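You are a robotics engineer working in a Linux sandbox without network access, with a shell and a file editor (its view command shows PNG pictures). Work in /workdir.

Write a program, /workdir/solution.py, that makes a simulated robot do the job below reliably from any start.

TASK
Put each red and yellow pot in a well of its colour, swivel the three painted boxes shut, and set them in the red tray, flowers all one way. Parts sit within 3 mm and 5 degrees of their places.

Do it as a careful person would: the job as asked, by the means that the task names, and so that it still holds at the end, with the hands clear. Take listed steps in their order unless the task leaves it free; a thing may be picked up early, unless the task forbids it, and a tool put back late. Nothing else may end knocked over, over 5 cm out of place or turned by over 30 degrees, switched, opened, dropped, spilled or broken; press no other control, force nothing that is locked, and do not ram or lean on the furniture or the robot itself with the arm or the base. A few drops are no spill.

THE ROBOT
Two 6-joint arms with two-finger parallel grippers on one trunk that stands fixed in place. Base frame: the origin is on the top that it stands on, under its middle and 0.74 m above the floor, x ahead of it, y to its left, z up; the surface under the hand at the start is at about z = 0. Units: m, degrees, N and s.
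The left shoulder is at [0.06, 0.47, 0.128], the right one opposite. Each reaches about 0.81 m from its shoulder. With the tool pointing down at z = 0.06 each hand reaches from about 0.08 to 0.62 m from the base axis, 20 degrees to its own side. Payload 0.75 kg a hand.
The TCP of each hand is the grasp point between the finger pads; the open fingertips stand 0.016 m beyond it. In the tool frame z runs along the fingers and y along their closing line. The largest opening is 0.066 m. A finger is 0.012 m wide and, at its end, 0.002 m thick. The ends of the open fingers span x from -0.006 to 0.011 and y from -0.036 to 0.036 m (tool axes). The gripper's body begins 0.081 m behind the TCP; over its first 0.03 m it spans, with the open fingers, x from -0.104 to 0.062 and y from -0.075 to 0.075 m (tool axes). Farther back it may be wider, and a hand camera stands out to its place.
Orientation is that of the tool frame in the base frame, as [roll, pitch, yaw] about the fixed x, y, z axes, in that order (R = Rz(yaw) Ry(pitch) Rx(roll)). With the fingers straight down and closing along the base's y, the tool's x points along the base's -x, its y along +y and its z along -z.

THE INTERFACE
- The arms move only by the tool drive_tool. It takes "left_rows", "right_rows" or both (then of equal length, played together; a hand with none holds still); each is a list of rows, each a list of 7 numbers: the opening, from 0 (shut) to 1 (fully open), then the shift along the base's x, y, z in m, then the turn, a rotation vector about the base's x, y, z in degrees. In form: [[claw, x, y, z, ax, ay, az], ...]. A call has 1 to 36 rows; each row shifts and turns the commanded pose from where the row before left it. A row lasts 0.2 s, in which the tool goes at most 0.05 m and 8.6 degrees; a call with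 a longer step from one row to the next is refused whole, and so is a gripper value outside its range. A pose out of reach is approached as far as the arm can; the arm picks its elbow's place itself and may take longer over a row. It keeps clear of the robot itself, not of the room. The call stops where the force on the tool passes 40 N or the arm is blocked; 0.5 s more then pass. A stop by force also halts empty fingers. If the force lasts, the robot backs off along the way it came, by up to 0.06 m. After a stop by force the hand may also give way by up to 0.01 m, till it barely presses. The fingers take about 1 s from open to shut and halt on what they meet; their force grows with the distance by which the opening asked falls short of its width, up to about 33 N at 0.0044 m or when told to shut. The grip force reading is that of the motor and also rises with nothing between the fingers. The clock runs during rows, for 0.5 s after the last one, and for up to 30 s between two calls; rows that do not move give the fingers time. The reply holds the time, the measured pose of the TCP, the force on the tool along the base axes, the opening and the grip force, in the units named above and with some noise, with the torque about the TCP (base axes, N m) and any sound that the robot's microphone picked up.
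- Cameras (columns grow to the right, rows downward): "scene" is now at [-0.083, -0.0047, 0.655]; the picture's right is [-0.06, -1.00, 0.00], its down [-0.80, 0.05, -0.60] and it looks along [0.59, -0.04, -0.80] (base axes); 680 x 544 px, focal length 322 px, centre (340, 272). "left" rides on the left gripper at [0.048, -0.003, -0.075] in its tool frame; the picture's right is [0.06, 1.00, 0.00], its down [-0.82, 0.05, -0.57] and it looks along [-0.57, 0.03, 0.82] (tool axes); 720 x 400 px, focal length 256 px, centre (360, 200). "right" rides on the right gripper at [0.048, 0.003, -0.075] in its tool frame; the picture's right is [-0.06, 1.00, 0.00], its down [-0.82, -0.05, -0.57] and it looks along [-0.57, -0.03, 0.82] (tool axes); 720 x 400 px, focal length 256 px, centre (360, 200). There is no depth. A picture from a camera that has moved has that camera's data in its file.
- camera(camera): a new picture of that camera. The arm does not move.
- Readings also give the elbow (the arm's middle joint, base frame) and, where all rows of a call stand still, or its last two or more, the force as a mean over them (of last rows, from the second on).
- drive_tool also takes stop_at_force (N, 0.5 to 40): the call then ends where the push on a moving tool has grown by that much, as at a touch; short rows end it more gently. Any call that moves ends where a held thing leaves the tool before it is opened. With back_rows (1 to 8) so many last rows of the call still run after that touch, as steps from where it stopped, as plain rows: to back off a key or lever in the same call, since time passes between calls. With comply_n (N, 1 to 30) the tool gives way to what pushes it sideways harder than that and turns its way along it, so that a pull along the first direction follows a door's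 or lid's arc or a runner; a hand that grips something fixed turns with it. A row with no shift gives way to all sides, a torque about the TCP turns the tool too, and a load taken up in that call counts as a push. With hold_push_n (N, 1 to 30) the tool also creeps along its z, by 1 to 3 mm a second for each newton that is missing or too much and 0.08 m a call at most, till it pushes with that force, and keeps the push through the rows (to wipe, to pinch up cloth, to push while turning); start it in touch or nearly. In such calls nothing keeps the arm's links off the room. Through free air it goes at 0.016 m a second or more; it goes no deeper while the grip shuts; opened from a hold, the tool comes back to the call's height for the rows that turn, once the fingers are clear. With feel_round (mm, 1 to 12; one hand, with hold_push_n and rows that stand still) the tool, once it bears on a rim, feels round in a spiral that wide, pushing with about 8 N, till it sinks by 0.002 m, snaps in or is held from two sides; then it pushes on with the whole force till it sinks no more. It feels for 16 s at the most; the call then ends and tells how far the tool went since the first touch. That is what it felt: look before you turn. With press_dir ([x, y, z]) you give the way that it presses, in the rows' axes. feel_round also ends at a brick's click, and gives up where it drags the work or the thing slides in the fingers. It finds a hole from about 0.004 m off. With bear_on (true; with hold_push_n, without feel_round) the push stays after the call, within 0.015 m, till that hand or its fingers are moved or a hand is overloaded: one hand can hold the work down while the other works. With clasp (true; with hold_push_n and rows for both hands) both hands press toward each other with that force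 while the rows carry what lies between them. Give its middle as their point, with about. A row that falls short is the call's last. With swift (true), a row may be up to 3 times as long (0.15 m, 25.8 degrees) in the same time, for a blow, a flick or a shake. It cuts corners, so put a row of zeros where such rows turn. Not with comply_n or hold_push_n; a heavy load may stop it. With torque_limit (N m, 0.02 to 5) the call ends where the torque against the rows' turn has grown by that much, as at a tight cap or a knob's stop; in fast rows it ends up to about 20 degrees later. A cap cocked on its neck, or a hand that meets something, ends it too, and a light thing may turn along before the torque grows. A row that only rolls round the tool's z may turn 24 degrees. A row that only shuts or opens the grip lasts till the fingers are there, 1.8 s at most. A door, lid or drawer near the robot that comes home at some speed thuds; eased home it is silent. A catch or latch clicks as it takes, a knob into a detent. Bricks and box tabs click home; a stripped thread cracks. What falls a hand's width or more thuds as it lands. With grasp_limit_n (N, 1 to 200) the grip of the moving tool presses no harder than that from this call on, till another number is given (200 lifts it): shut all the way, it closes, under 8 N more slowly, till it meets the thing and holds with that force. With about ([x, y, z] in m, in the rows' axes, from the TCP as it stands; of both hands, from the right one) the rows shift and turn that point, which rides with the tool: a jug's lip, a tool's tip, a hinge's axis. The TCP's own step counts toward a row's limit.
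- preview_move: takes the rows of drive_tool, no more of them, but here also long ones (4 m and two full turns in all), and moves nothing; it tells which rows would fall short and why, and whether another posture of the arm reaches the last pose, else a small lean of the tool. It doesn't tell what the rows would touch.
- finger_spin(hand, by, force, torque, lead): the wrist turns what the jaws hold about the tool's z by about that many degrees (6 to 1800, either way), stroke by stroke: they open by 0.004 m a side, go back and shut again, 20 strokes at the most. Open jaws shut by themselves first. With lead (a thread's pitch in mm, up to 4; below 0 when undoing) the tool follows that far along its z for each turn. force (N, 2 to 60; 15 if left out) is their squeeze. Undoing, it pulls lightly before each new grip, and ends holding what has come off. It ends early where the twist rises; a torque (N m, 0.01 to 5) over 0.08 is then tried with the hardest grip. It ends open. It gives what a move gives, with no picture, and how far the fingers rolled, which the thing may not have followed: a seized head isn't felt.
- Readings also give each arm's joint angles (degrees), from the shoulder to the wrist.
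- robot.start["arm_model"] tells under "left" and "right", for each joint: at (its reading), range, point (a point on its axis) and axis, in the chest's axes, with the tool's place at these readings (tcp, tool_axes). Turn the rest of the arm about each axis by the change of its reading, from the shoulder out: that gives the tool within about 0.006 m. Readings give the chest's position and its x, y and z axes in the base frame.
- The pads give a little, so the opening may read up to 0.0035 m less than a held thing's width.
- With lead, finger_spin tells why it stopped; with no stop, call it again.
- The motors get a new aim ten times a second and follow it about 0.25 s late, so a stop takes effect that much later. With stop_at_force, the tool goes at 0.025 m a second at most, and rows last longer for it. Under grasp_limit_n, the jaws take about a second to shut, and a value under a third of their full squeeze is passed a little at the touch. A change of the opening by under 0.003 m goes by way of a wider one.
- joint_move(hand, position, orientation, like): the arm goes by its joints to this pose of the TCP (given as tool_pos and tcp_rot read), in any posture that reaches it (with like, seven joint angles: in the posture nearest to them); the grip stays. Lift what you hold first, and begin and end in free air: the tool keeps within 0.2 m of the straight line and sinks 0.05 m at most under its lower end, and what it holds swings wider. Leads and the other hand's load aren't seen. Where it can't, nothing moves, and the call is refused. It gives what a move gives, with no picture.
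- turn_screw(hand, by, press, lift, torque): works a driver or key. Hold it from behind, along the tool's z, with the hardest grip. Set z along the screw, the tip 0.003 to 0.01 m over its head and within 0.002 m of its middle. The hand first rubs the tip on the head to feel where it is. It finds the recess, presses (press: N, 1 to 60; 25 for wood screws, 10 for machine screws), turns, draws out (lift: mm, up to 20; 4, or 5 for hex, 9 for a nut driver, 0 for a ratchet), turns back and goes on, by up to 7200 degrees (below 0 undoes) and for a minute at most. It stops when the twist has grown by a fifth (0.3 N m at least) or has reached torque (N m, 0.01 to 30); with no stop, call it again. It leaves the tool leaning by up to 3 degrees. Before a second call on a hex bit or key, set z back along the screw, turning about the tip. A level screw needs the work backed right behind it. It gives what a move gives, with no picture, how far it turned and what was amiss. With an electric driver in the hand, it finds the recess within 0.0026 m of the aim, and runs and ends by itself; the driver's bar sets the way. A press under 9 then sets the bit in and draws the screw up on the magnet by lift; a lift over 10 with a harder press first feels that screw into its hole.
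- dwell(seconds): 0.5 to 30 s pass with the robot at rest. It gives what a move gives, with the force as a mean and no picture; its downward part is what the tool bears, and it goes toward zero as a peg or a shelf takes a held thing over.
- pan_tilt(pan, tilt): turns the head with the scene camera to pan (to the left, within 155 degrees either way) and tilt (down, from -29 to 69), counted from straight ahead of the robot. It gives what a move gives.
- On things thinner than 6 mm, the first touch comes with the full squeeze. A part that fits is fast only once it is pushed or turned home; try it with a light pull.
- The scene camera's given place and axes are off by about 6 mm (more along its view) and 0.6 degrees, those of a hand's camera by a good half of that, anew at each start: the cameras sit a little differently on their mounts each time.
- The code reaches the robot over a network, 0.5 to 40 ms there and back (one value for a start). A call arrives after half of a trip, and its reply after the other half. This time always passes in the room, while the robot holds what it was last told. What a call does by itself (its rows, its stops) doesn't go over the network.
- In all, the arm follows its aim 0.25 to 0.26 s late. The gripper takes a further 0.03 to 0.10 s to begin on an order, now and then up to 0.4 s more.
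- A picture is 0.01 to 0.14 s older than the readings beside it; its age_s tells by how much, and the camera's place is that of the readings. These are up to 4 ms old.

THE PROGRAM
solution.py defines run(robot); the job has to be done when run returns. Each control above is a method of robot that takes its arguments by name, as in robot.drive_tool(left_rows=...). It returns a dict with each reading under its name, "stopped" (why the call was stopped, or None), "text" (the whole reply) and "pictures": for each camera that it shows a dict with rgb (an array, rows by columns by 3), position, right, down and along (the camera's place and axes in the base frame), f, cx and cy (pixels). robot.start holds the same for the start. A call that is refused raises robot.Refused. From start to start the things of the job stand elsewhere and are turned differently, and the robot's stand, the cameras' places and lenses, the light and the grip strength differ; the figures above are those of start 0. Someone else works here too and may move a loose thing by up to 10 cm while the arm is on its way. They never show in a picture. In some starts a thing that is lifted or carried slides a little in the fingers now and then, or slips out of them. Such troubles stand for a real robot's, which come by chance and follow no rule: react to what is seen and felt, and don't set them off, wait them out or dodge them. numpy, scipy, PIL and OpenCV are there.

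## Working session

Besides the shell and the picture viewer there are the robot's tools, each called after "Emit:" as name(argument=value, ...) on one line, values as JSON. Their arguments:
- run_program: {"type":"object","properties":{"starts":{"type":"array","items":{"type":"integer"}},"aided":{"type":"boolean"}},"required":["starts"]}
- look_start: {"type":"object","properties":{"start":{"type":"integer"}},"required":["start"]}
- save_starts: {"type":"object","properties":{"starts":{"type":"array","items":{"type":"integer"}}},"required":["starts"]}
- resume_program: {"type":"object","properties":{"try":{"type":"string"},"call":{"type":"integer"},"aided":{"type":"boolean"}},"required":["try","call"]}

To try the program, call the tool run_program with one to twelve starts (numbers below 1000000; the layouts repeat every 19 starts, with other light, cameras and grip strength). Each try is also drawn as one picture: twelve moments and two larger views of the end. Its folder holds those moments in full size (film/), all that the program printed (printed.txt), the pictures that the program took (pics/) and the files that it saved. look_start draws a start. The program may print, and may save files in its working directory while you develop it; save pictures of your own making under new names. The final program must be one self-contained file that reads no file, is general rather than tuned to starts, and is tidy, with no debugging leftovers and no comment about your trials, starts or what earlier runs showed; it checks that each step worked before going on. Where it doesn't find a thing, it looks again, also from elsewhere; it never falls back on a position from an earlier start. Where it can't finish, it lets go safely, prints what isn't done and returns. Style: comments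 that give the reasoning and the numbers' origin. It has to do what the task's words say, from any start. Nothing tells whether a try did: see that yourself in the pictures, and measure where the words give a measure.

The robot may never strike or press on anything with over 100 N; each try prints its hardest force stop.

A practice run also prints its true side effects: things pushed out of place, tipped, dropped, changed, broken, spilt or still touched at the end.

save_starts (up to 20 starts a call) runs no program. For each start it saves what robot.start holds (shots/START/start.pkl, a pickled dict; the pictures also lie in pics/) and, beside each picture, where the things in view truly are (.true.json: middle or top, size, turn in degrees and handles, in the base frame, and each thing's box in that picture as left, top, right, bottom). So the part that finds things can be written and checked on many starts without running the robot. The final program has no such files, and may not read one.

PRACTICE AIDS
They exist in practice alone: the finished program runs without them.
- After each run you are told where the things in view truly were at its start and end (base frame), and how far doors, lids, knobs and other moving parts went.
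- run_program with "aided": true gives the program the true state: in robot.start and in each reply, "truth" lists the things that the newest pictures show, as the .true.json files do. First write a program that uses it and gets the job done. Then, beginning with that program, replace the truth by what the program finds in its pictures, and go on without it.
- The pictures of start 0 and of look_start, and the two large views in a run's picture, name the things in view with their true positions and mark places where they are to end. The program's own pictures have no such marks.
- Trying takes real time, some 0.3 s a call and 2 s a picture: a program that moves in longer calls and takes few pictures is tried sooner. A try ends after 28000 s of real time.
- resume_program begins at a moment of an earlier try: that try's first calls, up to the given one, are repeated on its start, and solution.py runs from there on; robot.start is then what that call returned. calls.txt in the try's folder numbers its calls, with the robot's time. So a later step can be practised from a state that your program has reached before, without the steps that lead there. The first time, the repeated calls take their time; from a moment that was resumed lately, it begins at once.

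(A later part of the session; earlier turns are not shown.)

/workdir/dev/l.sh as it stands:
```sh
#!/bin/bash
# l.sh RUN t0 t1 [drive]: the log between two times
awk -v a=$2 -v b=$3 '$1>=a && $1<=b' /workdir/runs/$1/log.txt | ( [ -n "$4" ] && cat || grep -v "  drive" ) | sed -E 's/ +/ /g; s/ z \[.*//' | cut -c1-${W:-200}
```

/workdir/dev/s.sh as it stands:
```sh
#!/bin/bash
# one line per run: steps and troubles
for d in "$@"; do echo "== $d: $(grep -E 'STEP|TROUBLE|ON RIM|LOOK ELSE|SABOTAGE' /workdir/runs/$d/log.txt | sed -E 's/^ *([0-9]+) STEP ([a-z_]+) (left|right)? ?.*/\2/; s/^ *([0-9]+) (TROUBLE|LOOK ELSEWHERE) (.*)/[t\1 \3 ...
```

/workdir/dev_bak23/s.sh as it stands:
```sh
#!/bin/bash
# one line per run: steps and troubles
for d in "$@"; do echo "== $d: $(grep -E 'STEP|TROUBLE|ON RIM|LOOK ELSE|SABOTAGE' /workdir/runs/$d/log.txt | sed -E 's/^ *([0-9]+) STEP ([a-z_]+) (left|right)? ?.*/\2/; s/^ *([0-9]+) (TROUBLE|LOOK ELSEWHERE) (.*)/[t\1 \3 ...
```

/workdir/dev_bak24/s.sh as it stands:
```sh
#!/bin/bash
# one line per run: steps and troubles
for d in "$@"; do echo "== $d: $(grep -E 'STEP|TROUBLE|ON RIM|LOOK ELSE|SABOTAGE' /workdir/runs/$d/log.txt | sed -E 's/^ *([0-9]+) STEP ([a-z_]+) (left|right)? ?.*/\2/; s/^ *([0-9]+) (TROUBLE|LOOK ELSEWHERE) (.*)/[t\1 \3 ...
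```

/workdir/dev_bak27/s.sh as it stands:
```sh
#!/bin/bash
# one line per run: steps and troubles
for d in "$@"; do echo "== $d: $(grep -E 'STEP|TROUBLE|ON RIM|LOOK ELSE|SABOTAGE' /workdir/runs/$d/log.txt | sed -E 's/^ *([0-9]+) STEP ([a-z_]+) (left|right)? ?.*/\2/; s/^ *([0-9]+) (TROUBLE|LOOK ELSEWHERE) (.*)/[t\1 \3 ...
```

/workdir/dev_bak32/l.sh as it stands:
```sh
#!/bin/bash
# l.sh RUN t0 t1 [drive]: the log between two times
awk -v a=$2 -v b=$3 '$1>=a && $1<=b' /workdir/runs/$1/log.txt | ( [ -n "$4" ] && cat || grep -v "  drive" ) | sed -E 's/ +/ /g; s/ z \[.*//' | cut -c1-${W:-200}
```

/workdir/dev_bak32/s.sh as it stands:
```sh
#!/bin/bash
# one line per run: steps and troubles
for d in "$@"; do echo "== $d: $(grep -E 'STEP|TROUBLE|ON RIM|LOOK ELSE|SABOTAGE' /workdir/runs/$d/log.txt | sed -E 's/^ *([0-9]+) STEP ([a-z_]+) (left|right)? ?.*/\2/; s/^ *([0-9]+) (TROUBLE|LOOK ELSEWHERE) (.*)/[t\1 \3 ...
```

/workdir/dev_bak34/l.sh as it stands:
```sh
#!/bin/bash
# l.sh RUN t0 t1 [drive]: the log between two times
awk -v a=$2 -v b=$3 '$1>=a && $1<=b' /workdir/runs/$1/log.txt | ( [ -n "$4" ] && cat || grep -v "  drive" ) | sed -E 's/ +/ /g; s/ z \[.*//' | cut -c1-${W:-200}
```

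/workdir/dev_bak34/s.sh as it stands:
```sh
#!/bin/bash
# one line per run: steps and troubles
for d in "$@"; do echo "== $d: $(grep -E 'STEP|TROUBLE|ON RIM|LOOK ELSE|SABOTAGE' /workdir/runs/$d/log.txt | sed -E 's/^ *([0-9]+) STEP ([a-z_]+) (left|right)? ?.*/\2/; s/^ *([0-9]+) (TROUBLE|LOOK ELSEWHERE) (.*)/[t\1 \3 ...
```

Emit:
run_program(starts=[4012,4013,4014,4015,4016,4017,4018,4019])

```text
start 4012: the program ran to its end; ended at 581 s after 310 calls; force stops 0; side effects: none; picture: runs/037_start4012/film.png
truly, at the start (base frame, m): red gift tray middle [0.322, 0.072, 0.008], turned -79.0 degrees; painted pine box middle [0.142, 0.178, 0.013], turned 20.0 degrees; yellow pot middle [0.491, 0.111, 0.009], turned -1.0 degrees; red pot middle [0.381, -0.271, 0.009], turned -11.0 degrees; painted pine box middle [0.338, 0.307, 0.013], turned 89.0 degrees; yellow pot middle [0.469, 0.039, 0.009], turned -31.0 degrees; red pot middle [0.472, -0.056, 0.009], turned -58.0 degrees; painted pine box middle [0.124, -0.148, 0.013], turned 55.0 degrees; yellow pot middle [0.142, 0.05, 0.009], turned -96.0 degrees; red pot middle [0.217, -0.153, 0.009], turned -128.0 degrees; painted swivel lid middle [0.334, 0.218, 0.03], turned to 130.0 degrees (shut 0.0, open 135.0); gift set leaflet middle [0.633, 0.063, 0.133], turned -91.0 degrees; painted swivel lid middle [0.058, 0.15, 0.03], turned to 130.0 degrees (shut 0.0, open 135.0); painted swivel lid middle [0.072, -0.219, 0.03], turned to 130.0 degrees (shut 0.0, open 135.0); brass top nut middle [0.298, -0.38, 0.023], turned -90.0 degrees; green bead middle [0.293, -0.455, 0.028], turned -90.0 degrees
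truly, at the end (base frame, m): red gift tray middle [0.322, 0.071, 0.008], turned -79.0 degrees; painted pine box middle [0.322, 0.07, 0.017], turned 11.0 degrees; painted pine box middle [0.31, 0.137, 0.017], turned 11.0 degrees; painted pine box middle [0.336, 0.005, 0.017], turned 11.0 degrees; green bead middle [0.293, -0.455, 0.028], turned -90.0 degrees; red bead middle [0.293, -0.535, 0.02], turned -90.0 degrees; brass top nut middle [0.298, -0.38, 0.023], turned -90.0 degrees; short lamp arm middle [0.388, -0.465, 0.012], turned -88.0 degrees; long lamp arm middle [0.463, -0.475, 0.012], turned -88.0 degrees; marble lamp base middle [0.338, -0.7, 0.084], turned -90.0 degrees; painted swivel lid middle [0.31, 0.137, 0.034], turned to 0.3 degrees (shut 0.0, open 135.0)
truly, parts that move: painted swivel lid turns from 0 (shut) to 135 (open) degrees: 130 at the start, 130 to 130.5 on the way, 130.5 at the end; painted swivel lid turns from 0 (shut) to 135 (open) degrees: 130 at the start, 130 to 130 on the way, 130 at the end; painted swivel lid turns from 0 (shut) to 135 (open) degrees: 130 at the start, 130 to 130 on the way, 130 at the end; painted swivel lid turns from 0 (shut) to 135 (open) degrees: 130 at the start, 0.3 to 130.5 on the way, 0.3 at the end; painted swivel lid turns from 0 (shut) to 135 (open) degrees: 130 at the start, 130 to 130 on the way, 130 at the end; painted swivel lid turns from 0 (shut) to 135 (open) degrees: 130.5 at the start, 130.5 to 130.5 on the way, 130.5 at the end; painted swivel lid turns from 0 (shut) to 135 (open) degrees: 130 at the start, 130 to 130 on the way, 130 at the end; painted swivel lid turns from 0 (shut) to 135 (open) degrees: 130 at the start, 130 to 130 on the way, 130 at the end
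Setback: the box slipped out of the left hand
Setback: the box slipped out of the left hand
Done.

start 4013: the program ran to its end; ended at 937 s after 465 calls; force stops 0; side effects: none; picture: runs/037_start4013/film.png
truly, at the start (base frame, m): red gift tray middle [0.378, 0.123, 0.008], turned 180.0 degrees; painted pine box middle [0.215, -0.001, 0.013], turned 175.0 degrees; yellow pot middle [0.08, -0.091, 0.009], turned -46.0 degrees; red pot middle [0.216, 0.09, 0.009], turned 61.0 degrees; painted pine box middle [0.434, 0.344, 0.013], turned -34.0 degrees; red pot middle [0.458, -0.277, 0.009], turned 110.0 degrees; painted pine box middle [0.423, -0.172, 0.013], turned -8.0 degrees; yellow pot middle [0.19, -0.272, 0.009], turned 161.0 degrees; red pot middle [0.446, 0.011, 0.009], turned -36.0 degrees; painted swivel lid middle [0.336, -0.157, 0.03], turned to 130.0 degrees (shut 0.0, open 135.0); painted swivel lid middle [0.303, -0.011, 0.03], turned to 130.0 degrees (shut 0.0, open 135.0); painted swivel lid middle [0.362, 0.396, 0.03], turned to 130.0 degrees (shut 0.0, open 135.0); gift set leaflet middle [0.635, 0.07, 0.133], turned -90.0 degrees; brass top nut middle [0.298, -0.38, 0.023], turned -90.0 degrees; green bead middle [0.293, -0.455, 0.028], turned -90.0 degrees; short lamp arm middle [0.388, -0.465, 0.012], turned -88.0 degrees
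truly, at the end (base frame, m): red gift tray middle [0.382, 0.122, 0.008], turned 179.0 degrees; painted pine box middle [0.315, 0.122, 0.017], turned -91.0 degrees; painted pine box middle [0.451, 0.119, 0.017], turned -92.0 degrees; painted pine box middle [0.382, 0.122, 0.017], turned -92.0 degrees; green bead middle [0.293, -0.455, 0.028], turned -90.0 degrees; red bead middle [0.293, -0.535, 0.02], turned -90.0 degrees; brass top nut middle [0.298, -0.38, 0.023], turned -90.0 degrees; short lamp arm middle [0.388, -0.465, 0.012], turned -88.0 degrees; long lamp arm middle [0.463, -0.475, 0.012], turned -88.0 degrees; marble lamp base middle [0.338, -0.7, 0.084], turned -90.0 degrees; painted swivel lid middle [0.315, 0.123, 0.034], turned to 0.0 degrees (shut 0.0, open 135.0); painted swivel lid middle [0.382, 0.122, 0.034], turned to 0.0 degrees (shut 0.0, open 135.0); painted swivel lid middle [0.452, 0.12, 0.034], turned to 1.2 degrees (shut 0.0, open 135.0)
truly, parts that move: painted swivel lid turns from 0 (shut) to 135 (open) degrees: 130 at the start, 130 to 130 on the way, 130 at the end; painted swivel lid turns from 0 (shut) to 135 (open) degrees: 130 at the start, 130 to 130 on the way, 130 at the end; painted swivel lid turns from 0 (shut) to 135 (open) degrees: 130 at the start, 130 to 130 on the way, 130 at the end; painted swivel lid turns from 0 (shut) to 135 (open) degrees: 130 at the start, -0 to 130 on the way, -0 at the end; painted swivel lid turns from 0 (shut) to 135 (open) degrees: 130 at the start, 130 to 130 on the way, 130 at the end; painted swivel lid turns from 0 (shut) to 135 (open) degrees: 130 at the start, 130 to 130 on the way, 130 at the end; painted swivel lid turns from 0 (shut) to 135 (open) degrees: 130 at the start,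 130 to 130 on the way, 130 at the end; painted swivel lid turns from 0 (shut) to 135 (open) degrees: 130 at the start, 130 to 130 on the way, 130 at the end
Setback: the yellow pot is not where it was
Setback: a box is not seen to lie shut and flat in its pocket
Setback: a lid has come ajar
Setback: a box is not seen to lie shut and flat in its pocket
Setback: the left hand has no proper hold of the box
Setback: the box does not lie as expected
Setback: a lid has come ajar
Setback: the box slipped out of the left hand
Setback: a box is not seen to lie shut and flat in its pocket
Setback: a box is not seen to lie shut and flat in its pocket
Done.

start 4014: the program ran to its end; ended at 589 s after 325 calls; force stops 0; side effects: none; picture: runs/037_start4014/film.png
truly, at the start (base frame, m): red gift tray middle [0.25, 0.123, 0.008], turned -164.0 degrees; painted pine box middle [0.236, 0.307, 0.013], turned 10.0 degrees; yellow pot middle [0.275, -0.005, 0.009], turned 83.0 degrees; red pot middle [0.114, -0.184, 0.009], turned 52.0 degrees; painted pine box middle [0.43, 0.116, 0.013], turned 78.0 degrees; yellow pot middle [0.498, -0.356, 0.009], turned 94.0 degrees; red pot middle [0.242, -0.255, 0.009], turned 176.0 degrees; painted pine box middle [0.351, -0.137, 0.013], turned -127.0 degrees; yellow pot middle [0.264, -0.122, 0.009], turned -94.0 degrees; red pot middle [0.382, -0.258, 0.009], turned 65.0 degrees; painted swivel lid middle [0.409, 0.03, 0.03], turned to 130.0 degrees (shut 0.0, open 135.0); painted swivel lid middle [0.406, -0.068, 0.03], turned to 130.0 degrees (shut 0.0, open 135.0); gift set leaflet middle [0.606, 0.049, 0.133], turned -87.0 degrees; painted swivel lid middle [0.149, 0.294, 0.03], turned to 130.0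 degrees (shut 0.0, open 135.0); brass top nut middle [0.298, -0.43, 0.023], turned -90.0 degrees; green bead middle [0.293, -0.505, 0.028], turned -90.0 degrees
truly, at the end (base frame, m): red gift tray middle [0.251, 0.123, 0.008], turned -164.0 degrees; painted pine box middle [0.186, 0.104, 0.017], turned -74.0 degrees; painted pine box middle [0.252, 0.122, 0.017], turned -74.0 degrees; painted pine box middle [0.316, 0.142, 0.017], turned -74.0 degrees; green bead middle [0.293, -0.505, 0.028], turned -90.0 degrees; brass top nut middle [0.298, -0.43, 0.023], turned -90.0 degrees; red bead middle [0.293, -0.585, 0.02], turned -90.0 degrees; short lamp arm middle [0.388, -0.515, 0.012], turned -88.0 degrees; long lamp arm middle [0.463, -0.525, 0.012], turned -88.0 degrees; marble lamp base middle [0.338, -0.75, 0.084], turned -90.0 degrees; painted swivel lid middle [0.316, 0.142, 0.034], turned to 0.0 degrees (shut 0.0, open 135.0); painted swivel lid middle [0.252, 0.122, 0.034], turned to 0.2 degrees (shut 0.0, open 135.0); painted swivel lid middle [0.186, 0.104, 0.034], turned to 0.0 degrees (shut 0.0, open 135.0)
truly, parts that move: painted swivel lid turns from 0 (shut) to 135 (open) degrees: 130 at the start, 130 to 130 on the way, 130 at the end; painted swivel lid turns from 0 (shut) to 135 (open) degrees: 130 at the start, 130 to 130 on the way, 130 at the end; painted swivel lid turns from 0 (shut) to 135 (open) degrees: 130 at the start, 130 to 130 on the way, 130 at the end; painted swivel lid turns from 0 (shut) to 135 (open) degrees: 130 at the start, 130 to 130 on the way, 130 at the end; painted swivel lid turns from 0 (shut) to 135 (open) degrees: 130 at the start, 130 to 130 on the way, 130 at the end; painted swivel lid turns from 0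 (shut) to 135 (open) degrees: 130 at the start, 130 to 130 on the way, 130 at the end; painted swivel lid turns from 0 (shut) to 135 (open) degrees: 130 at the start, 130 to 130 on the way, 130 at the end; painted swivel lid turns from 0 (shut) to 135 (open) degrees: 129.9 at the start, 129.9 to 129.9 on the way, 129.9 at the end
Setback: the red pot is not where it was
Setback: the box slipped out of the right hand
Done.

start 4015: the program ran to its end; ended at 547 s after 286 calls; force stops 0; side effects: none; picture: runs/037_start4015/film.png
truly, at the start (base frame, m): red gift tray middle [0.327, 0.006, 0.008], turned -89.0 degrees; painted pine box middle [0.131, 0.297, 0.013], turned 92.0 degrees; yellow pot middle [0.431, -0.054, 0.009], turned -70.0 degrees; red pot middle [0.141, -0.128, 0.009], turned 153.0 degrees; painted pine box middle [0.296, 0.204, 0.013], turned -122.0 degrees; yellow pot middle [0.536, -0.241, 0.009], turned -6.0 degrees; red pot middle [0.089, -0.199, 0.009], turned -83.0 degrees; painted pine box middle [0.147, -0.02, 0.013], turned -123.0 degrees; yellow pot middle [0.394, -0.155, 0.009], turned -148.0 degrees; red pot middle [0.283, -0.158, 0.009], turned 9.0 degrees; painted swivel lid middle [0.198, 0.052, 0.03], turned to 130.0 degrees (shut 0.0, open 135.0); painted swivel lid middle [0.344, 0.278, 0.03], turned to 130.0 degrees (shut 0.0, open 135.0); gift set leaflet middle [0.585, 0.02, 0.133], turned -90.0 degrees; painted swivel lid middle [0.131, 0.208, 0.03], turned to 130.0 degrees (shut 0.0, open 135.0); brass top nut middle [0.248, -0.43, 0.023], turned -90.0 degrees; green bead middle [0.243, -0.505, 0.028], turned -90.0 degrees
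truly, at the end (base frame, m): red gift tray middle [0.327, 0.006, 0.008], turned -89.0 degrees; painted pine box middle [0.326, 0.006, 0.017], turned -179.0 degrees; painted pine box middle [0.326, 0.073, 0.017], turned -179.0 degrees; painted pine box middle [0.328, -0.061, 0.017], turned -179.0 degrees; green bead middle [0.243, -0.505, 0.028], turned -90.0 degrees; brass top nut middle [0.248, -0.43, 0.023], turned -90.0 degrees; red bead middle [0.243, -0.585, 0.02], turned -90.0 degrees; short lamp arm middle [0.338, -0.515, 0.012], turned -88.0 degrees; long lamp arm middle [0.413, -0.525, 0.012], turned -88.0 degrees; marble lamp base middle [0.288, -0.75, 0.084], turned -90.0 degrees
truly, parts that move: painted swivel lid turns from 0 (shut) to 135 (open) degrees: 130 at the start, 130 to 130 on the way, 130 at the end; painted swivel lid turns from 0 (shut) to 135 (open) degrees: 130 at the start, 130 to 130 on the way, 130 at the end; painted swivel lid turns from 0 (shut) to 135 (open) degrees: 130 at the start, 130 to 130 on the way, 130 at the end; painted swivel lid turns from 0 (shut) to 135 (open) degrees: 130 at the start, -0 to 130 on the way, -0 at the end; painted swivel lid turns from 0 (shut) to 135 (open) degrees: 130 at the start, 130 to 130 on the way, 130 at the end; painted swivel lid turns from 0 (shut) to 135 (open) degrees: 129.8 at the start, 129.8 to 129.8 on the way, 129.8 at the end; painted swivel lid turns from 0 (shut) to 135 (open) degrees: 129.9 at the start, 129.9 to 129.9 on the way, 129.9 at the end; painted swivel lid turns from 0 (shut) to 135 (open) degrees: -0 at the start, -0 to -0 on the way, -0 at the end
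Setback: the box has been turned
Done.

start 4016: the program ran to its end; ended at 559 s after 281 calls; force stops 0; side effects: none; picture: runs/037_start4016/film.png
truly, at the start (base frame, m): red gift tray middle [0.289, 0.088, 0.008], turned -102.0 degrees; painted pine box middle [0.207, 0.325, 0.013], turned -119.0 degrees; yellow pot middle [0.479, 0.002, 0.009], turned 127.0 degrees; red pot middle [0.3, -0.144, 0.009], turned -145.0 degrees; painted pine box middle [0.44, 0.306, 0.013], turned 108.0 degrees; yellow pot middle [0.542, -0.232, 0.009], turned 77.0 degrees; red pot middle [0.147, -0.295, 0.009], turned -145.0 degrees; painted pine box middle [0.408, -0.19, 0.013], turned -57.0 degrees; yellow pot middle [0.074, -0.075, 0.009], turned -54.0 degrees; red pot middle [0.124, -0.197, 0.009], turned 171.0 degrees; painted swivel lid middle [0.362, -0.114, 0.03], turned to 130.0 degrees (shut 0.0, open 135.0); painted swivel lid middle [0.465, 0.222, 0.03], turned to 130.0 degrees (shut 0.0, open 135.0); painted swivel lid middle [0.253, 0.4, 0.03], turned to 130.0 degrees (shut 0.0, open 135.0); gift set leaflet middle [0.635, 0.07, 0.133], turned -90.0 degrees; brass top nut middle [0.298, -0.38, 0.023], turned -90.0 degrees; green bead middle [0.293, -0.455, 0.028], turned -90.0 degrees
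truly, at the end (base frame, m): red gift tray middle [0.288, 0.088, 0.008], turned -102.0 degrees; painted pine box middle [0.304, 0.153, 0.017], turned 167.0 degrees; painted pine box middle [0.288, 0.088, 0.017], turned 168.0 degrees; painted pine box middle [0.274, 0.022, 0.017], turned 167.0 degrees; green bead middle [0.293, -0.455, 0.028], turned -90.0 degrees; red bead middle [0.293, -0.535, 0.02], turned -90.0 degrees; brass top nut middle [0.298, -0.38, 0.023], turned -90.0 degrees; short lamp arm middle [0.388, -0.465, 0.012], turned -88.0 degrees; long lamp arm middle [0.463, -0.475, 0.012], turned -88.0 degrees; marble lamp base middle [0.338, -0.7, 0.084], turned -90.0 degrees; painted swivel lid middle [0.304, 0.152, 0.034], turned to 1.2 degrees (shut 0.0, open 135.0); painted swivel lid middle [0.288, 0.088, 0.034], turned to 0.0 degrees (shut 0.0, open 135.0)
truly, parts that move: painted swivel lid turns from 0 (shut) to 135 (open) degrees: 130 at the start, 129.9 to 130 on the way, 129.9 at the end; painted swivel lid turns from 0 (shut) to 135 (open) degrees: 130 at the start, 130 to 130 on the way, 130 at the end; painted swivel lid turns from 0 (shut) to 135 (open) degrees: 130 at the start, 130 to 130 on the way, 130 at the end; painted swivel lid turns from 0 (shut) to 135 (open) degrees: 130 at the start, 129.9 to 130 on the way, 129.9 at the end; painted swivel lid turns from 0 (shut) to 135 (open) degrees: 129.9 at the start, 129.9 to 129.9 on the way, 129.9 at the end; painted swivel lid turns from 0 (shut) to 135 (open) degrees: 129.9 at the start, 129.9 to 129.9 on the way, 129.9 at the end; painted swivel lid turns from 0 (shut) to 135 (open) degrees: 130 at the start, 130 to 130 on the way, 130 at the end; painted swivel lid turns from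 0 (shut) to 135 (open) degrees: 129.9 at the start, 129.9 to 129.9 on the way, 129.9 at the end
Setback: the box slipped out of the left hand
Setback: the box slipped out of the right hand
Done.

start 4017: the program ran to its end; ended at 605 s after 307 calls; force stops 0; side effects: none; picture: runs/037_start4017/film.png
truly, at the start (base frame, m): red gift tray middle [0.384, 0.144, 0.008], turned -72.0 degrees; painted pine box middle [0.207, 0.298, 0.013], turned -175.0 degrees; yellow pot middle [0.09, -0.082, 0.009], turned -177.0 degrees; red pot middle [0.252, 0.121, 0.009], turned -95.0 degrees; painted pine box middle [0.344, 0.434, 0.013], turned -29.0 degrees; yellow pot middle [0.15, 0.09, 0.009], turned 16.0 degrees; red pot middle [0.189, -0.079, 0.009], turned 153.0 degrees; painted pine box middle [0.288, -0.094, 0.013], turned -24.0 degrees; yellow pot middle [0.364, -0.236, 0.009], turned -65.0 degrees; red pot middle [0.226, -0.277, 0.009], turned -176.0 degrees; painted swivel lid middle [0.209, -0.055, 0.03], turned to 130.0 degrees (shut 0.0, open 135.0); painted swivel lid middle [0.295, 0.304, 0.03], turned to 130.0 degrees (shut 0.0, open 135.0); brass top nut middle [0.298, -0.33, 0.023], turned -90.0 degrees; gift set leaflet middle [0.635, 0.12, 0.133], turned -90.0 degrees; green bead middle [0.293, -0.405, 0.028], turned -90.0 degrees; painted swivel lid middle [0.268, 0.479, 0.03], turned to 130.0 degrees (shut 0.0, open 135.0)
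truly, at the end (base frame, m): red gift tray middle [0.384, 0.143, 0.008], turned -73.0 degrees; painted pine box middle [0.386, 0.143, 0.017], turned -163.0 degrees; painted pine box middle [0.365, 0.207, 0.017], turned -163.0 degrees; painted pine box middle [0.404, 0.078, 0.017], turned -163.0 degrees; red bead middle [0.293, -0.485, 0.02], turned -90.0 degrees; green bead middle [0.293, -0.405, 0.028], turned -90.0 degrees; brass top nut middle [0.298, -0.33, 0.023], turned -90.0 degrees; short lamp arm middle [0.388, -0.415, 0.012], turned -88.0 degrees; marble lamp base middle [0.338, -0.65, 0.084], turned -90.0 degrees; long lamp arm middle [0.463, -0.425, 0.012], turned -88.0 degrees; painted swivel lid middle [0.365, 0.207, 0.034], turned to 0.0 degrees (shut 0.0, open 135.0); painted swivel lid middle [0.386, 0.142, 0.034], turned to 0.7 degrees (shut 0.0, open 135.0); lamp tree leaflet middle [0.635, -0.65, 0.133], turned -90.0 degrees
truly, parts that move: painted swivel lid turns from 0 (shut) to 135 (open) degrees: 130 at the start, 130 to 130 on the way, 130 at the end; painted swivel lid turns from 0 (shut) to 135 (open) degrees: 130 at the start, 130 to 130 on the way, 130 at the end; painted swivel lid turns from 0 (shut) to 135 (open) degrees: 130 at the start, 130 to 130 on the way, 130 at the end; painted swivel lid turns from 0 (shut) to 135 (open) degrees: 130 at the start, 130 to 130 on the way, 130 at the end; painted swivel lid turns from 0 (shut) to 135 (open) degrees: 130 at the start, 130 to 130 on the way, 130 at the end; painted swivel lid turns from 0 (shut) to 135 (open) degrees: -0 at the start, -0 to -0 on the way, 0 at the end; painted swivel lid turns from 0 (shut) to 135 (open) degrees: 2.5 at the start, 2.5 to 2.5 on the way,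 2.5 at the end; painted swivel lid turns from 0 (shut) to 135 (open) degrees: -0 at the start, -0 to -0 on the way, -0 at the end
Setback: the box slipped out of the left hand
Setback: the box slipped out of the left hand
Done.

start 4018: the program ran to its end; ended at 1413 s after 620 calls; force stops 0; side effects: none; picture: runs/037_start4018/film.png
truly, at the start (base frame, m): red gift tray middle [0.342, 0.094, 0.008], turned -74.0 degrees; painted pine box middle [0.323, 0.367, 0.013], turned 14.0 degrees; yellow pot middle [0.205, 0.097, 0.009], turned 23.0 degrees; red pot middle [0.275, -0.158, 0.009], turned -78.0 degrees; painted pine box middle [0.136, 0.226, 0.013], turned 148.0 degrees; yellow pot middle [0.233, -0.078, 0.009], turned -17.0 degrees; red pot middle [0.363, -0.125, 0.009], turned 148.0 degrees; painted pine box middle [0.489, -0.042, 0.013], turned 75.0 degrees; yellow pot middle [0.443, -0.142, 0.009], turned 129.0 degrees; red pot middle [0.061, -0.133, 0.009], turned -160.0 degrees; painted swivel lid middle [0.463, -0.126, 0.03], turned to 130.0 degrees (shut 0.0, open 135.0); painted swivel lid middle [0.209, 0.177, 0.03], turned to 130.0 degrees (shut 0.0, open 135.0); brass top nut middle [0.298, -0.28, 0.023], turned -90.0 degrees; painted swivel lid middle [0.237, 0.348, 0.03], turned to 130.0 degrees (shut 0.0, open 135.0); gift set leaflet middle [0.635, 0.17, 0.133], turned -90.0 degrees; green bead middle [0.293, -0.355, 0.028], turned -90.0 degrees
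truly, at the end (base frame, m): red gift tray middle [0.361, 0.025, 0.008], turned -68.0 degrees; painted pine box middle [0.355, 0.239, 0.013], turned 13.0 degrees; painted pine box middle [0.337, 0.087, 0.017], turned 22.0 degrees; red pot middle [0.439, -0.106, 0.009], turned 126.0 degrees; painted pine box middle [0.416, -0.171, 0.02], turned 29.0 degrees; red bead middle [0.293, -0.435, 0.02], turned -90.0 degrees; green bead middle [0.293, -0.355, 0.028], turned -90.0 degrees; marble lamp base middle [0.338, -0.6, 0.084], turned -90.0 degrees; short lamp arm middle [0.388, -0.365, 0.012], turned -88.0 degrees; brass top nut middle [0.298, -0.28, 0.023], turned -90.0 degrees; painted swivel lid middle [0.355, 0.24, 0.03], turned to 0.5 degrees (shut 0.0, open 135.0); long lamp arm middle [0.463, -0.375, 0.012], turned -88.0 degrees; painted swivel lid middle [0.412, -0.195, 0.003], turned to 28.5 degrees (shut 0.0, open 135.0); lamp tree leaflet middle [0.635, -0.6, 0.133], turned -90.0 degrees; painted swivel lid middle [0.336, 0.087, 0.034], turned to 0.1 degrees (shut 0.0, open 135.0)
truly, parts that move: painted swivel lid turns from 0 (shut) to 135 (open) degrees: 130 at the start, 130 to 130 on the way, 130 at the end; painted swivel lid turns from 0 (shut) to 135 (open) degrees: 130 at the start, 130 to 130 on the way, 130 at the end; painted swivel lid turns from 0 (shut) to 135 (open) degrees: 130 at the start, 130 to 130 on the way, 130 at the end; painted swivel lid turns from 0 (shut) to 135 (open) degrees: 130 at the start, -0 to 130 on the way, 1.6 at the end; painted swivel lid turns from 0 (shut) to 135 (open) degrees: 130 at the start, 130 to 130 on the way, 130 at the end; painted swivel lid turns from 0 (shut) to 135 (open) degrees: 130 at the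 start, 130 to 130 on the way, 130 at the end; painted swivel lid turns from 0 (shut) to 135 (open) degrees: 130 at the start, 130 to 130 on the way, 130 at the end; painted swivel lid turns from 0 (shut) to 135 (open) degrees: 130 at the start, 130 to 130 on the way, 130 at the end
Setback: the box slipped out of the left hand
Setback: the box slipped out of the left hand
Setback: a box is not seen to lie shut and flat in its pocket
Setback: a lid has come ajar
Setback: the box is not where it was
Setback: the box is not where it was
Setback: the box is not where it was
Setback: the right hand has no proper hold of the box
Setback: a box stands the other way round
Setback: the box is not where it was
Setback: the box is not where it was
Setback: the box does not enter its pocket
Setback: a box stands the other way round
Setback: the tray is not where it was
Setback: the tray is not where it was
Setback: the tray is not where it was
Setback: the box is not where it was
Setback: the box is not where it was
Setback: the box does not enter its pocket
Not done: 1 lid(s) not shut; 2 box(es) not in the tray

start 4019: the program ran to its end; ended at 621 s after 337 calls; force stops 0; side effects: none; picture: runs/037_start4019/film.png
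truly, at the start (base frame, m): red gift tray middle [0.191, 0.051, 0.008], turned -34.0 degrees; painted pine box middle [0.213, 0.252, 0.013], turned -61.0 degrees; yellow pot middle [0.323, -0.157, 0.009], turned 157.0 degrees; red pot middle [0.389, 0.12, 0.009], turned -174.0 degrees; painted pine box middle [0.35, 0.246, 0.013], turned 76.0 degrees; yellow pot middle [0.227, -0.226, 0.009], turned 13.0 degrees; red pot middle [0.425, 0.013, 0.009], turned -86.0 degrees; painted pine box middle [0.455, -0.301, 0.013], turned 166.0 degrees; yellow pot middle [0.036, -0.144, 0.009], turned -86.0 degrees; red pot middle [0.213, -0.375, 0.009], turned 129.0 degrees; painted swivel lid middle [0.326, 0.16, 0.03], turned to 130.0 degrees (shut 0.0, open 135.0); gift set leaflet middle [0.579, 0.048, 0.133], turned -92.0 degrees; painted swivel lid middle [0.173, 0.331, 0.03], turned to 130.0 degrees (shut 0.0, open 135.0); painted swivel lid middle [0.54, -0.326, 0.03], turned to 130.0 degrees (shut 0.0, open 135.0); brass top nut middle [0.248, -0.43, 0.023], turned -90.0 degrees; green bead middle [0.243, -0.505, 0.028], turned -90.0 degrees
truly, at the end (base frame, m): red gift tray middle [0.193, 0.046, 0.008], turned -34.0 degrees; painted pine box middle [0.193, 0.045, 0.017], turned 55.0 degrees; painted pine box middle [0.25, 0.007, 0.017], turned 56.0 degrees; painted pine box middle [0.137, 0.086, 0.017], turned 56.0 degrees; green bead middle [0.243, -0.505, 0.028], turned -90.0 degrees; brass top nut middle [0.248, -0.43, 0.023], turned -90.0 degrees; short lamp arm middle [0.338, -0.515, 0.012], turned -88.0 degrees; red bead middle [0.243, -0.585, 0.02], turned -90.0 degrees; long lamp arm middle [0.413, -0.525, 0.012], turned -88.0 degrees; marble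 lamp base middle [0.288, -0.75, 0.084], turned -90.0 degrees
truly, parts that move: painted swivel lid turns from 0 (shut) to 135 (open) degrees: 130 at the start, 130 to 130 on the way, 130 at the end; painted swivel lid turns from 0 (shut) to 135 (open) degrees: 130 at the start, 130 to 130.1 on the way, 130.1 at the end; painted swivel lid turns from 0 (shut) to 135 (open) degrees: 130 at the start, 130 to 130 on the way, 130 at the end; painted swivel lid turns from 0 (shut) to 135 (open) degrees: 130 at the start, -0 to 130 on the way, -0 at the end; painted swivel lid turns from 0 (shut) to 135 (open) degrees: 130 at the start, 130 to 130 on the way, 130 at the end; painted swivel lid turns from 0 (shut) to 135 (open) degrees: -0 at the start, -0 to -0 on the way, -0 at the end; painted swivel lid turns from 0 (shut) to 135 (open) degrees: 130.1 at the start, 130.1 to 130.1 on the way, 130.1 at the end; painted swivel lid turns from 0 (shut) to 135 (open) degrees: 130.1 at the start, 130.1 to 130.1 on the way, 130.1 at the end
Setback: the box slipped out of the right hand
Setback: the box slipped out of the left hand
Done.
```

```bash
cd /workdir/runs; ../dev/s.sh 037* | sed 's/calibrate calibrate //; s/fill //g' | cut -c1-900
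```

```text
== 037_start4012: shut shut carry_aside shut seat DROP374 DROP379 [t385 the box slipped out of the left hand ] seat DROP402 [t413 the box slipped out of the left hand ] seat look_over seat look_over seat RIM552 look_over 
== 037_start4013: hunt hunt hunt carry_aside [t150 the yellow pot is not where it was ] shut shut shut seat DROP427 look_over [t448 a box is not seen to lie shut and flat in its pocket ] seat [t460 a lid has come ajar ] shut look_over [t492 a box is not seen to lie shut and flat in its pocket ] seat [t512 the left hand has no proper hold of the box ] calibrate seat [t537 the box does not lie as expected ] carry_aside tip_over seat [t606 a lid has come ajar ] shut seat DROP641 [t647 the box slipped out of the left hand ] seat DROP675 look_over [t694 a box is not seen to lie shut and flat in its pocket ] calibrate seat look_over [t756 a box is not seen to lie shut and flat in its pocket ] shut look_over seat look_over carry_aside seat RIM903 look_over 
== 037_start4014: [t49 the red pot is not where it was ] carry_aside shut carry_aside shut carry_aside shut seat DROP447 look_over seat look_over carry_aside DROP529 [t535 the box slipped out of the right hand ] seat DROP566 look_over 
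== 037_start4015: calibrate [t17 the box has been turned ] carry_aside shut shut carry_aside shut seat look_over seat look_over seat DROP523 look_over 
== 037_start4016: shut shut shut seat look_over seat DROP404 [t410 the box slipped out of the left hand ] look_over seat DROP438 [t445 the box slipped out of the right hand ] look_over seat DROP485 look_over seat look_over 
== 037_start4017: hunt shut shut shut seat DROP363 [t370 the box slipped out of the left hand ] shut seat DROP418 [t427 the box slipped out of the left hand ] seat DROP448 RIM469 look_over seat look_over seat look_over 
== 037_start4018: hunt hunt hunt hunt carry_aside shut shut carry_aside shut seat DROP466 [t472 the box slipped out of the left hand ] seat DROP489 [t496 the box slipped out of the left hand ] seat look_over seat DROP572 look_over [t594 a box is not seen to lie shut and flat in its pocket ] seat [t606 a lid has come ajar ] shut look_over [t630 the box is not where it was ] look_over [t642 the box is not where it was ] seat [t664 the box is not where it was ] calibrate seat [t706 the right hand has no proper hold of the box ] seat [t728 a box stands the other way round ] carry_aside [t748 the box is not where it was ] calibrate shut carry_aside [t814 the box is not where it was ] shut seat RIM889 RIM904 RIM914 RIM926 RIM941 RIM952 [t954 the box does not enter its pocket ] look_over seat [t1012 a box stands the other way round ] seat [t1045 the tray is not where it was ] calibrate look_ove
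== 037_start4019: shut carry_aside shut shut seat DROP367 [t375 the box slipped out of the right hand ] seat DROP393 [t400 the box slipped out of the left hand ] seat DROP430 RIM437 RIM449 RIM462 look_over seat RIM521 look_over seat RIM587 look_over 
```

```bash
cd /workdir/runs; W=170 ../dev/l.sh 037_start4013 420 540 | grep -v -E "hold|travel|offset" ; cat ../dev/m.py
```

```text
 420 fit #79 tray share 0.84 n 270 [373.5 133.9 -91.8 0. -0.2 0.2 0.1 0.5 0.1 0. ]
 422 fit #80 tray share 0.83 n 213 [374.4 134.2 -91.8 0. -0.2 -0. 0. 0.1 0.1 0. ]
 427 SABOTAGE box 19 25
 433 dip [ 0.1 1.2 -0. -0.1 -1. 0.1] 1.5
 433 dipped [-0.8 -2.3 8. ]
 434 lowered [ 3.3 -2.5 7.4]
 434 corners [5.6 5. 6.1 6.8]
 442 SURVEY #82 cpu 77 b(375,132,90,l1RYS|1.00 0.98) b(419,-170,-25,l0RYS|1.00 0.97) b(431,347,-54,l0RYS|0.99 0.94) t(375,132,-90|0.00 0.00)
 442 STEP look_over left 
 448 fit #83 tray share 0.87 n 447 [374.3 132.5 -91.7 0. 0. -0.2 0.3 0.3 0.3 0. ]
 448 fit #83 box share 0.86 n 81 [363.8 128.8 88.3 -0.8 -14.2 -3.2 6.8 2.9 0.9 0.7]
 448 seat check [12.6 7. 12.4 18. ] [-0.9 -0.8 12.5] share 0.86 lid -0.8
 448 TROUBLE a box is not seen to lie shut and flat in its pocket 
 453 SURVEY #84 cpu 80 b(374,132,90,l1RYS|1.00 0.98) b(419,-170,-25,l0RYS|1.00 0.97) b(431,347,-54,l0RYS|0.99 0.94) t(374,132,-90|0.00 0.00)
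 453 STEP seat left box (374,132)->(374,132) merit 1.81 grip x-14 z18 yaw 0 lean 0 open 63
 460 fit #85 box share 0.80 n 99 [364.4 132.5 84.3 3.5 -7.4 -0.3 16.7 0.4 0.4 0.3]
 460 TROUBLE a lid has come ajar 
 464 SURVEY #86 cpu 94 b(419,-170,-25,l0RYS|1.00 0.97) b(431,347,-54,l0RYS|0.99 0.97) b(388,135,84,l12RY|0.82 0.88) t(375,132,-90|0.00 0.00)
 464 STEP shut [387.8 134.6] left -0.8 0.0
 482 fit #87 box share 0.99 n 83 [353.1 134.3 87.4 0.7 -1.3 2.2 14.8 1.4 1.8 0.2]
 486 SURVEY #88 cpu 96 b(419,-170,-25,l0RYS|1.00 0.97) b(431,347,-54,l0RYS|0.99 0.95) b(375,132,90,l0RYS|0.82 0.90) t(375,132,-90|0.00 0.00)
 486 STEP look_over left 
 492 fit #89 tray share 0.82 n 406 [375.4 134.2 -91.6 0. 0.1 0.1 0.1 0.3 0.4 0.1]
 492 fit #89 box share 0.96 n 90 [357.2 133.7 88.3 -0.5 -4.6 0.9 9.6 3.8 1.4 0.7]
 492 seat check [0.4 1.4 9.3 8.3] [ 1. -2.1 4.9] share 0.96 lid -0.5
 492 TROUBLE a box is not seen to lie shut and flat in its pocket 
 496 SURVEY #90 cpu 99 b(375,132,90,l0RYS|0.82 0.90) b(419,-170,-25,l0RYS|1.00 0.98) b(431,347,-54,l0RYS|1.00 0.95) t(375,132,-90|0.00 0.00)
 496 STEP seat left box (375,132)->(307,133) merit 1.24 grip x14 z18 yaw 180 lean 0 open 63
 502 fit #91 box share 0.89 n 84 [367.3 131.2 86.4 0.8 -11.9 -2.5 12.7 2.3 0.8 2.8]
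 504 fit #92 box share 0.79 n 99 [367.1 131.8 85.9 2.4 2.1 1.2 16.6 0.2 0.1 0.1]
 507 fit #93 box share 0.59 n 56 [379.7 133.5 83.5 2.3 -6.2 -3.7 -4.8 0.3 0.1 0.2]
 512 gripped box 0.0321 [ 0.1 -0.3 -0.4] [-13.8 -0. 13.7]
 517 SURVEY #94 cpu 102 b(378,131,89,l0RYS|0.82 0.90) b(419,-170,-25,l0RYS|1.00 0.98) b(431,347,-54,l0RYS|1.00 0.97) t(378,131,-91|0.00 0.00)
 517 STEP calibrate left
 522 fit #95 box share 0.97 n 110 [428.2 328. -58. 0.3 2.3 0.7 2.6 0.7 0.7 0.3]
 527 fit #96 box share 0.90 n 91 [430.3 347.1 -56.2 -0.3 -0.4 -0.4 0.6 0.4 0.6 0.1]
 527 error [-1.6 -0.2 -0.1 0.6 3.1 -0.1] [-0. -0. -0.5] [-0. 0.2 0. ]
 530 SURVEY #97 cpu 105 b(378,131,89,l0RYS|0.82 0.90) b(419,-170,-25,l0RYS|1.00 0.97) b(431,347,-54,l0RYS|0.99 0.93) t(378,131,-91|0.00 0.00)
 530 STEP seat left box (378,131)->(310,133) merit 1.18 grip x-14 z18 yaw 0 lean 0 open 63
 537 fit #98 toppled box share 0.97 n 116 [393.7 136.3 84.1 0. 0.2 0. -0.9 0.2 0.3 0.1]
 537 TROUBLE the box does not lie as expected 
# mosaic of debug pictures: m.py RUNDIR n n [RUNDIR n ...]
import sys,cv2,numpy as np
ims=[]
for n in sys.argv[1:]:
    if '_' in n: d=n; continue
    im=cv2.imread(f'/workdir/runs/{d}/d/{int(n):03d}.jpg')
    if im.shape[0]!=400:
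        im=im[130:530]; im=np.hstack([im,np.zeros((400,40,3),np.uint8)])
    ims.append(im)
if len(ims)%2 and len(ims)>1: ims.append(np.zeros_like(ims[0]))
cv2.imwrite('/workdir/v/a.png',ims[0] if len(ims)==1 else np.vstack([np.hstack(ims[i:i+2]) for i in range(0,len(ims),2)]))
```

```bash
cd /workdir/dev; python3 m.py 037_start4013 83 85 87 91
```

```text
(no output)
```

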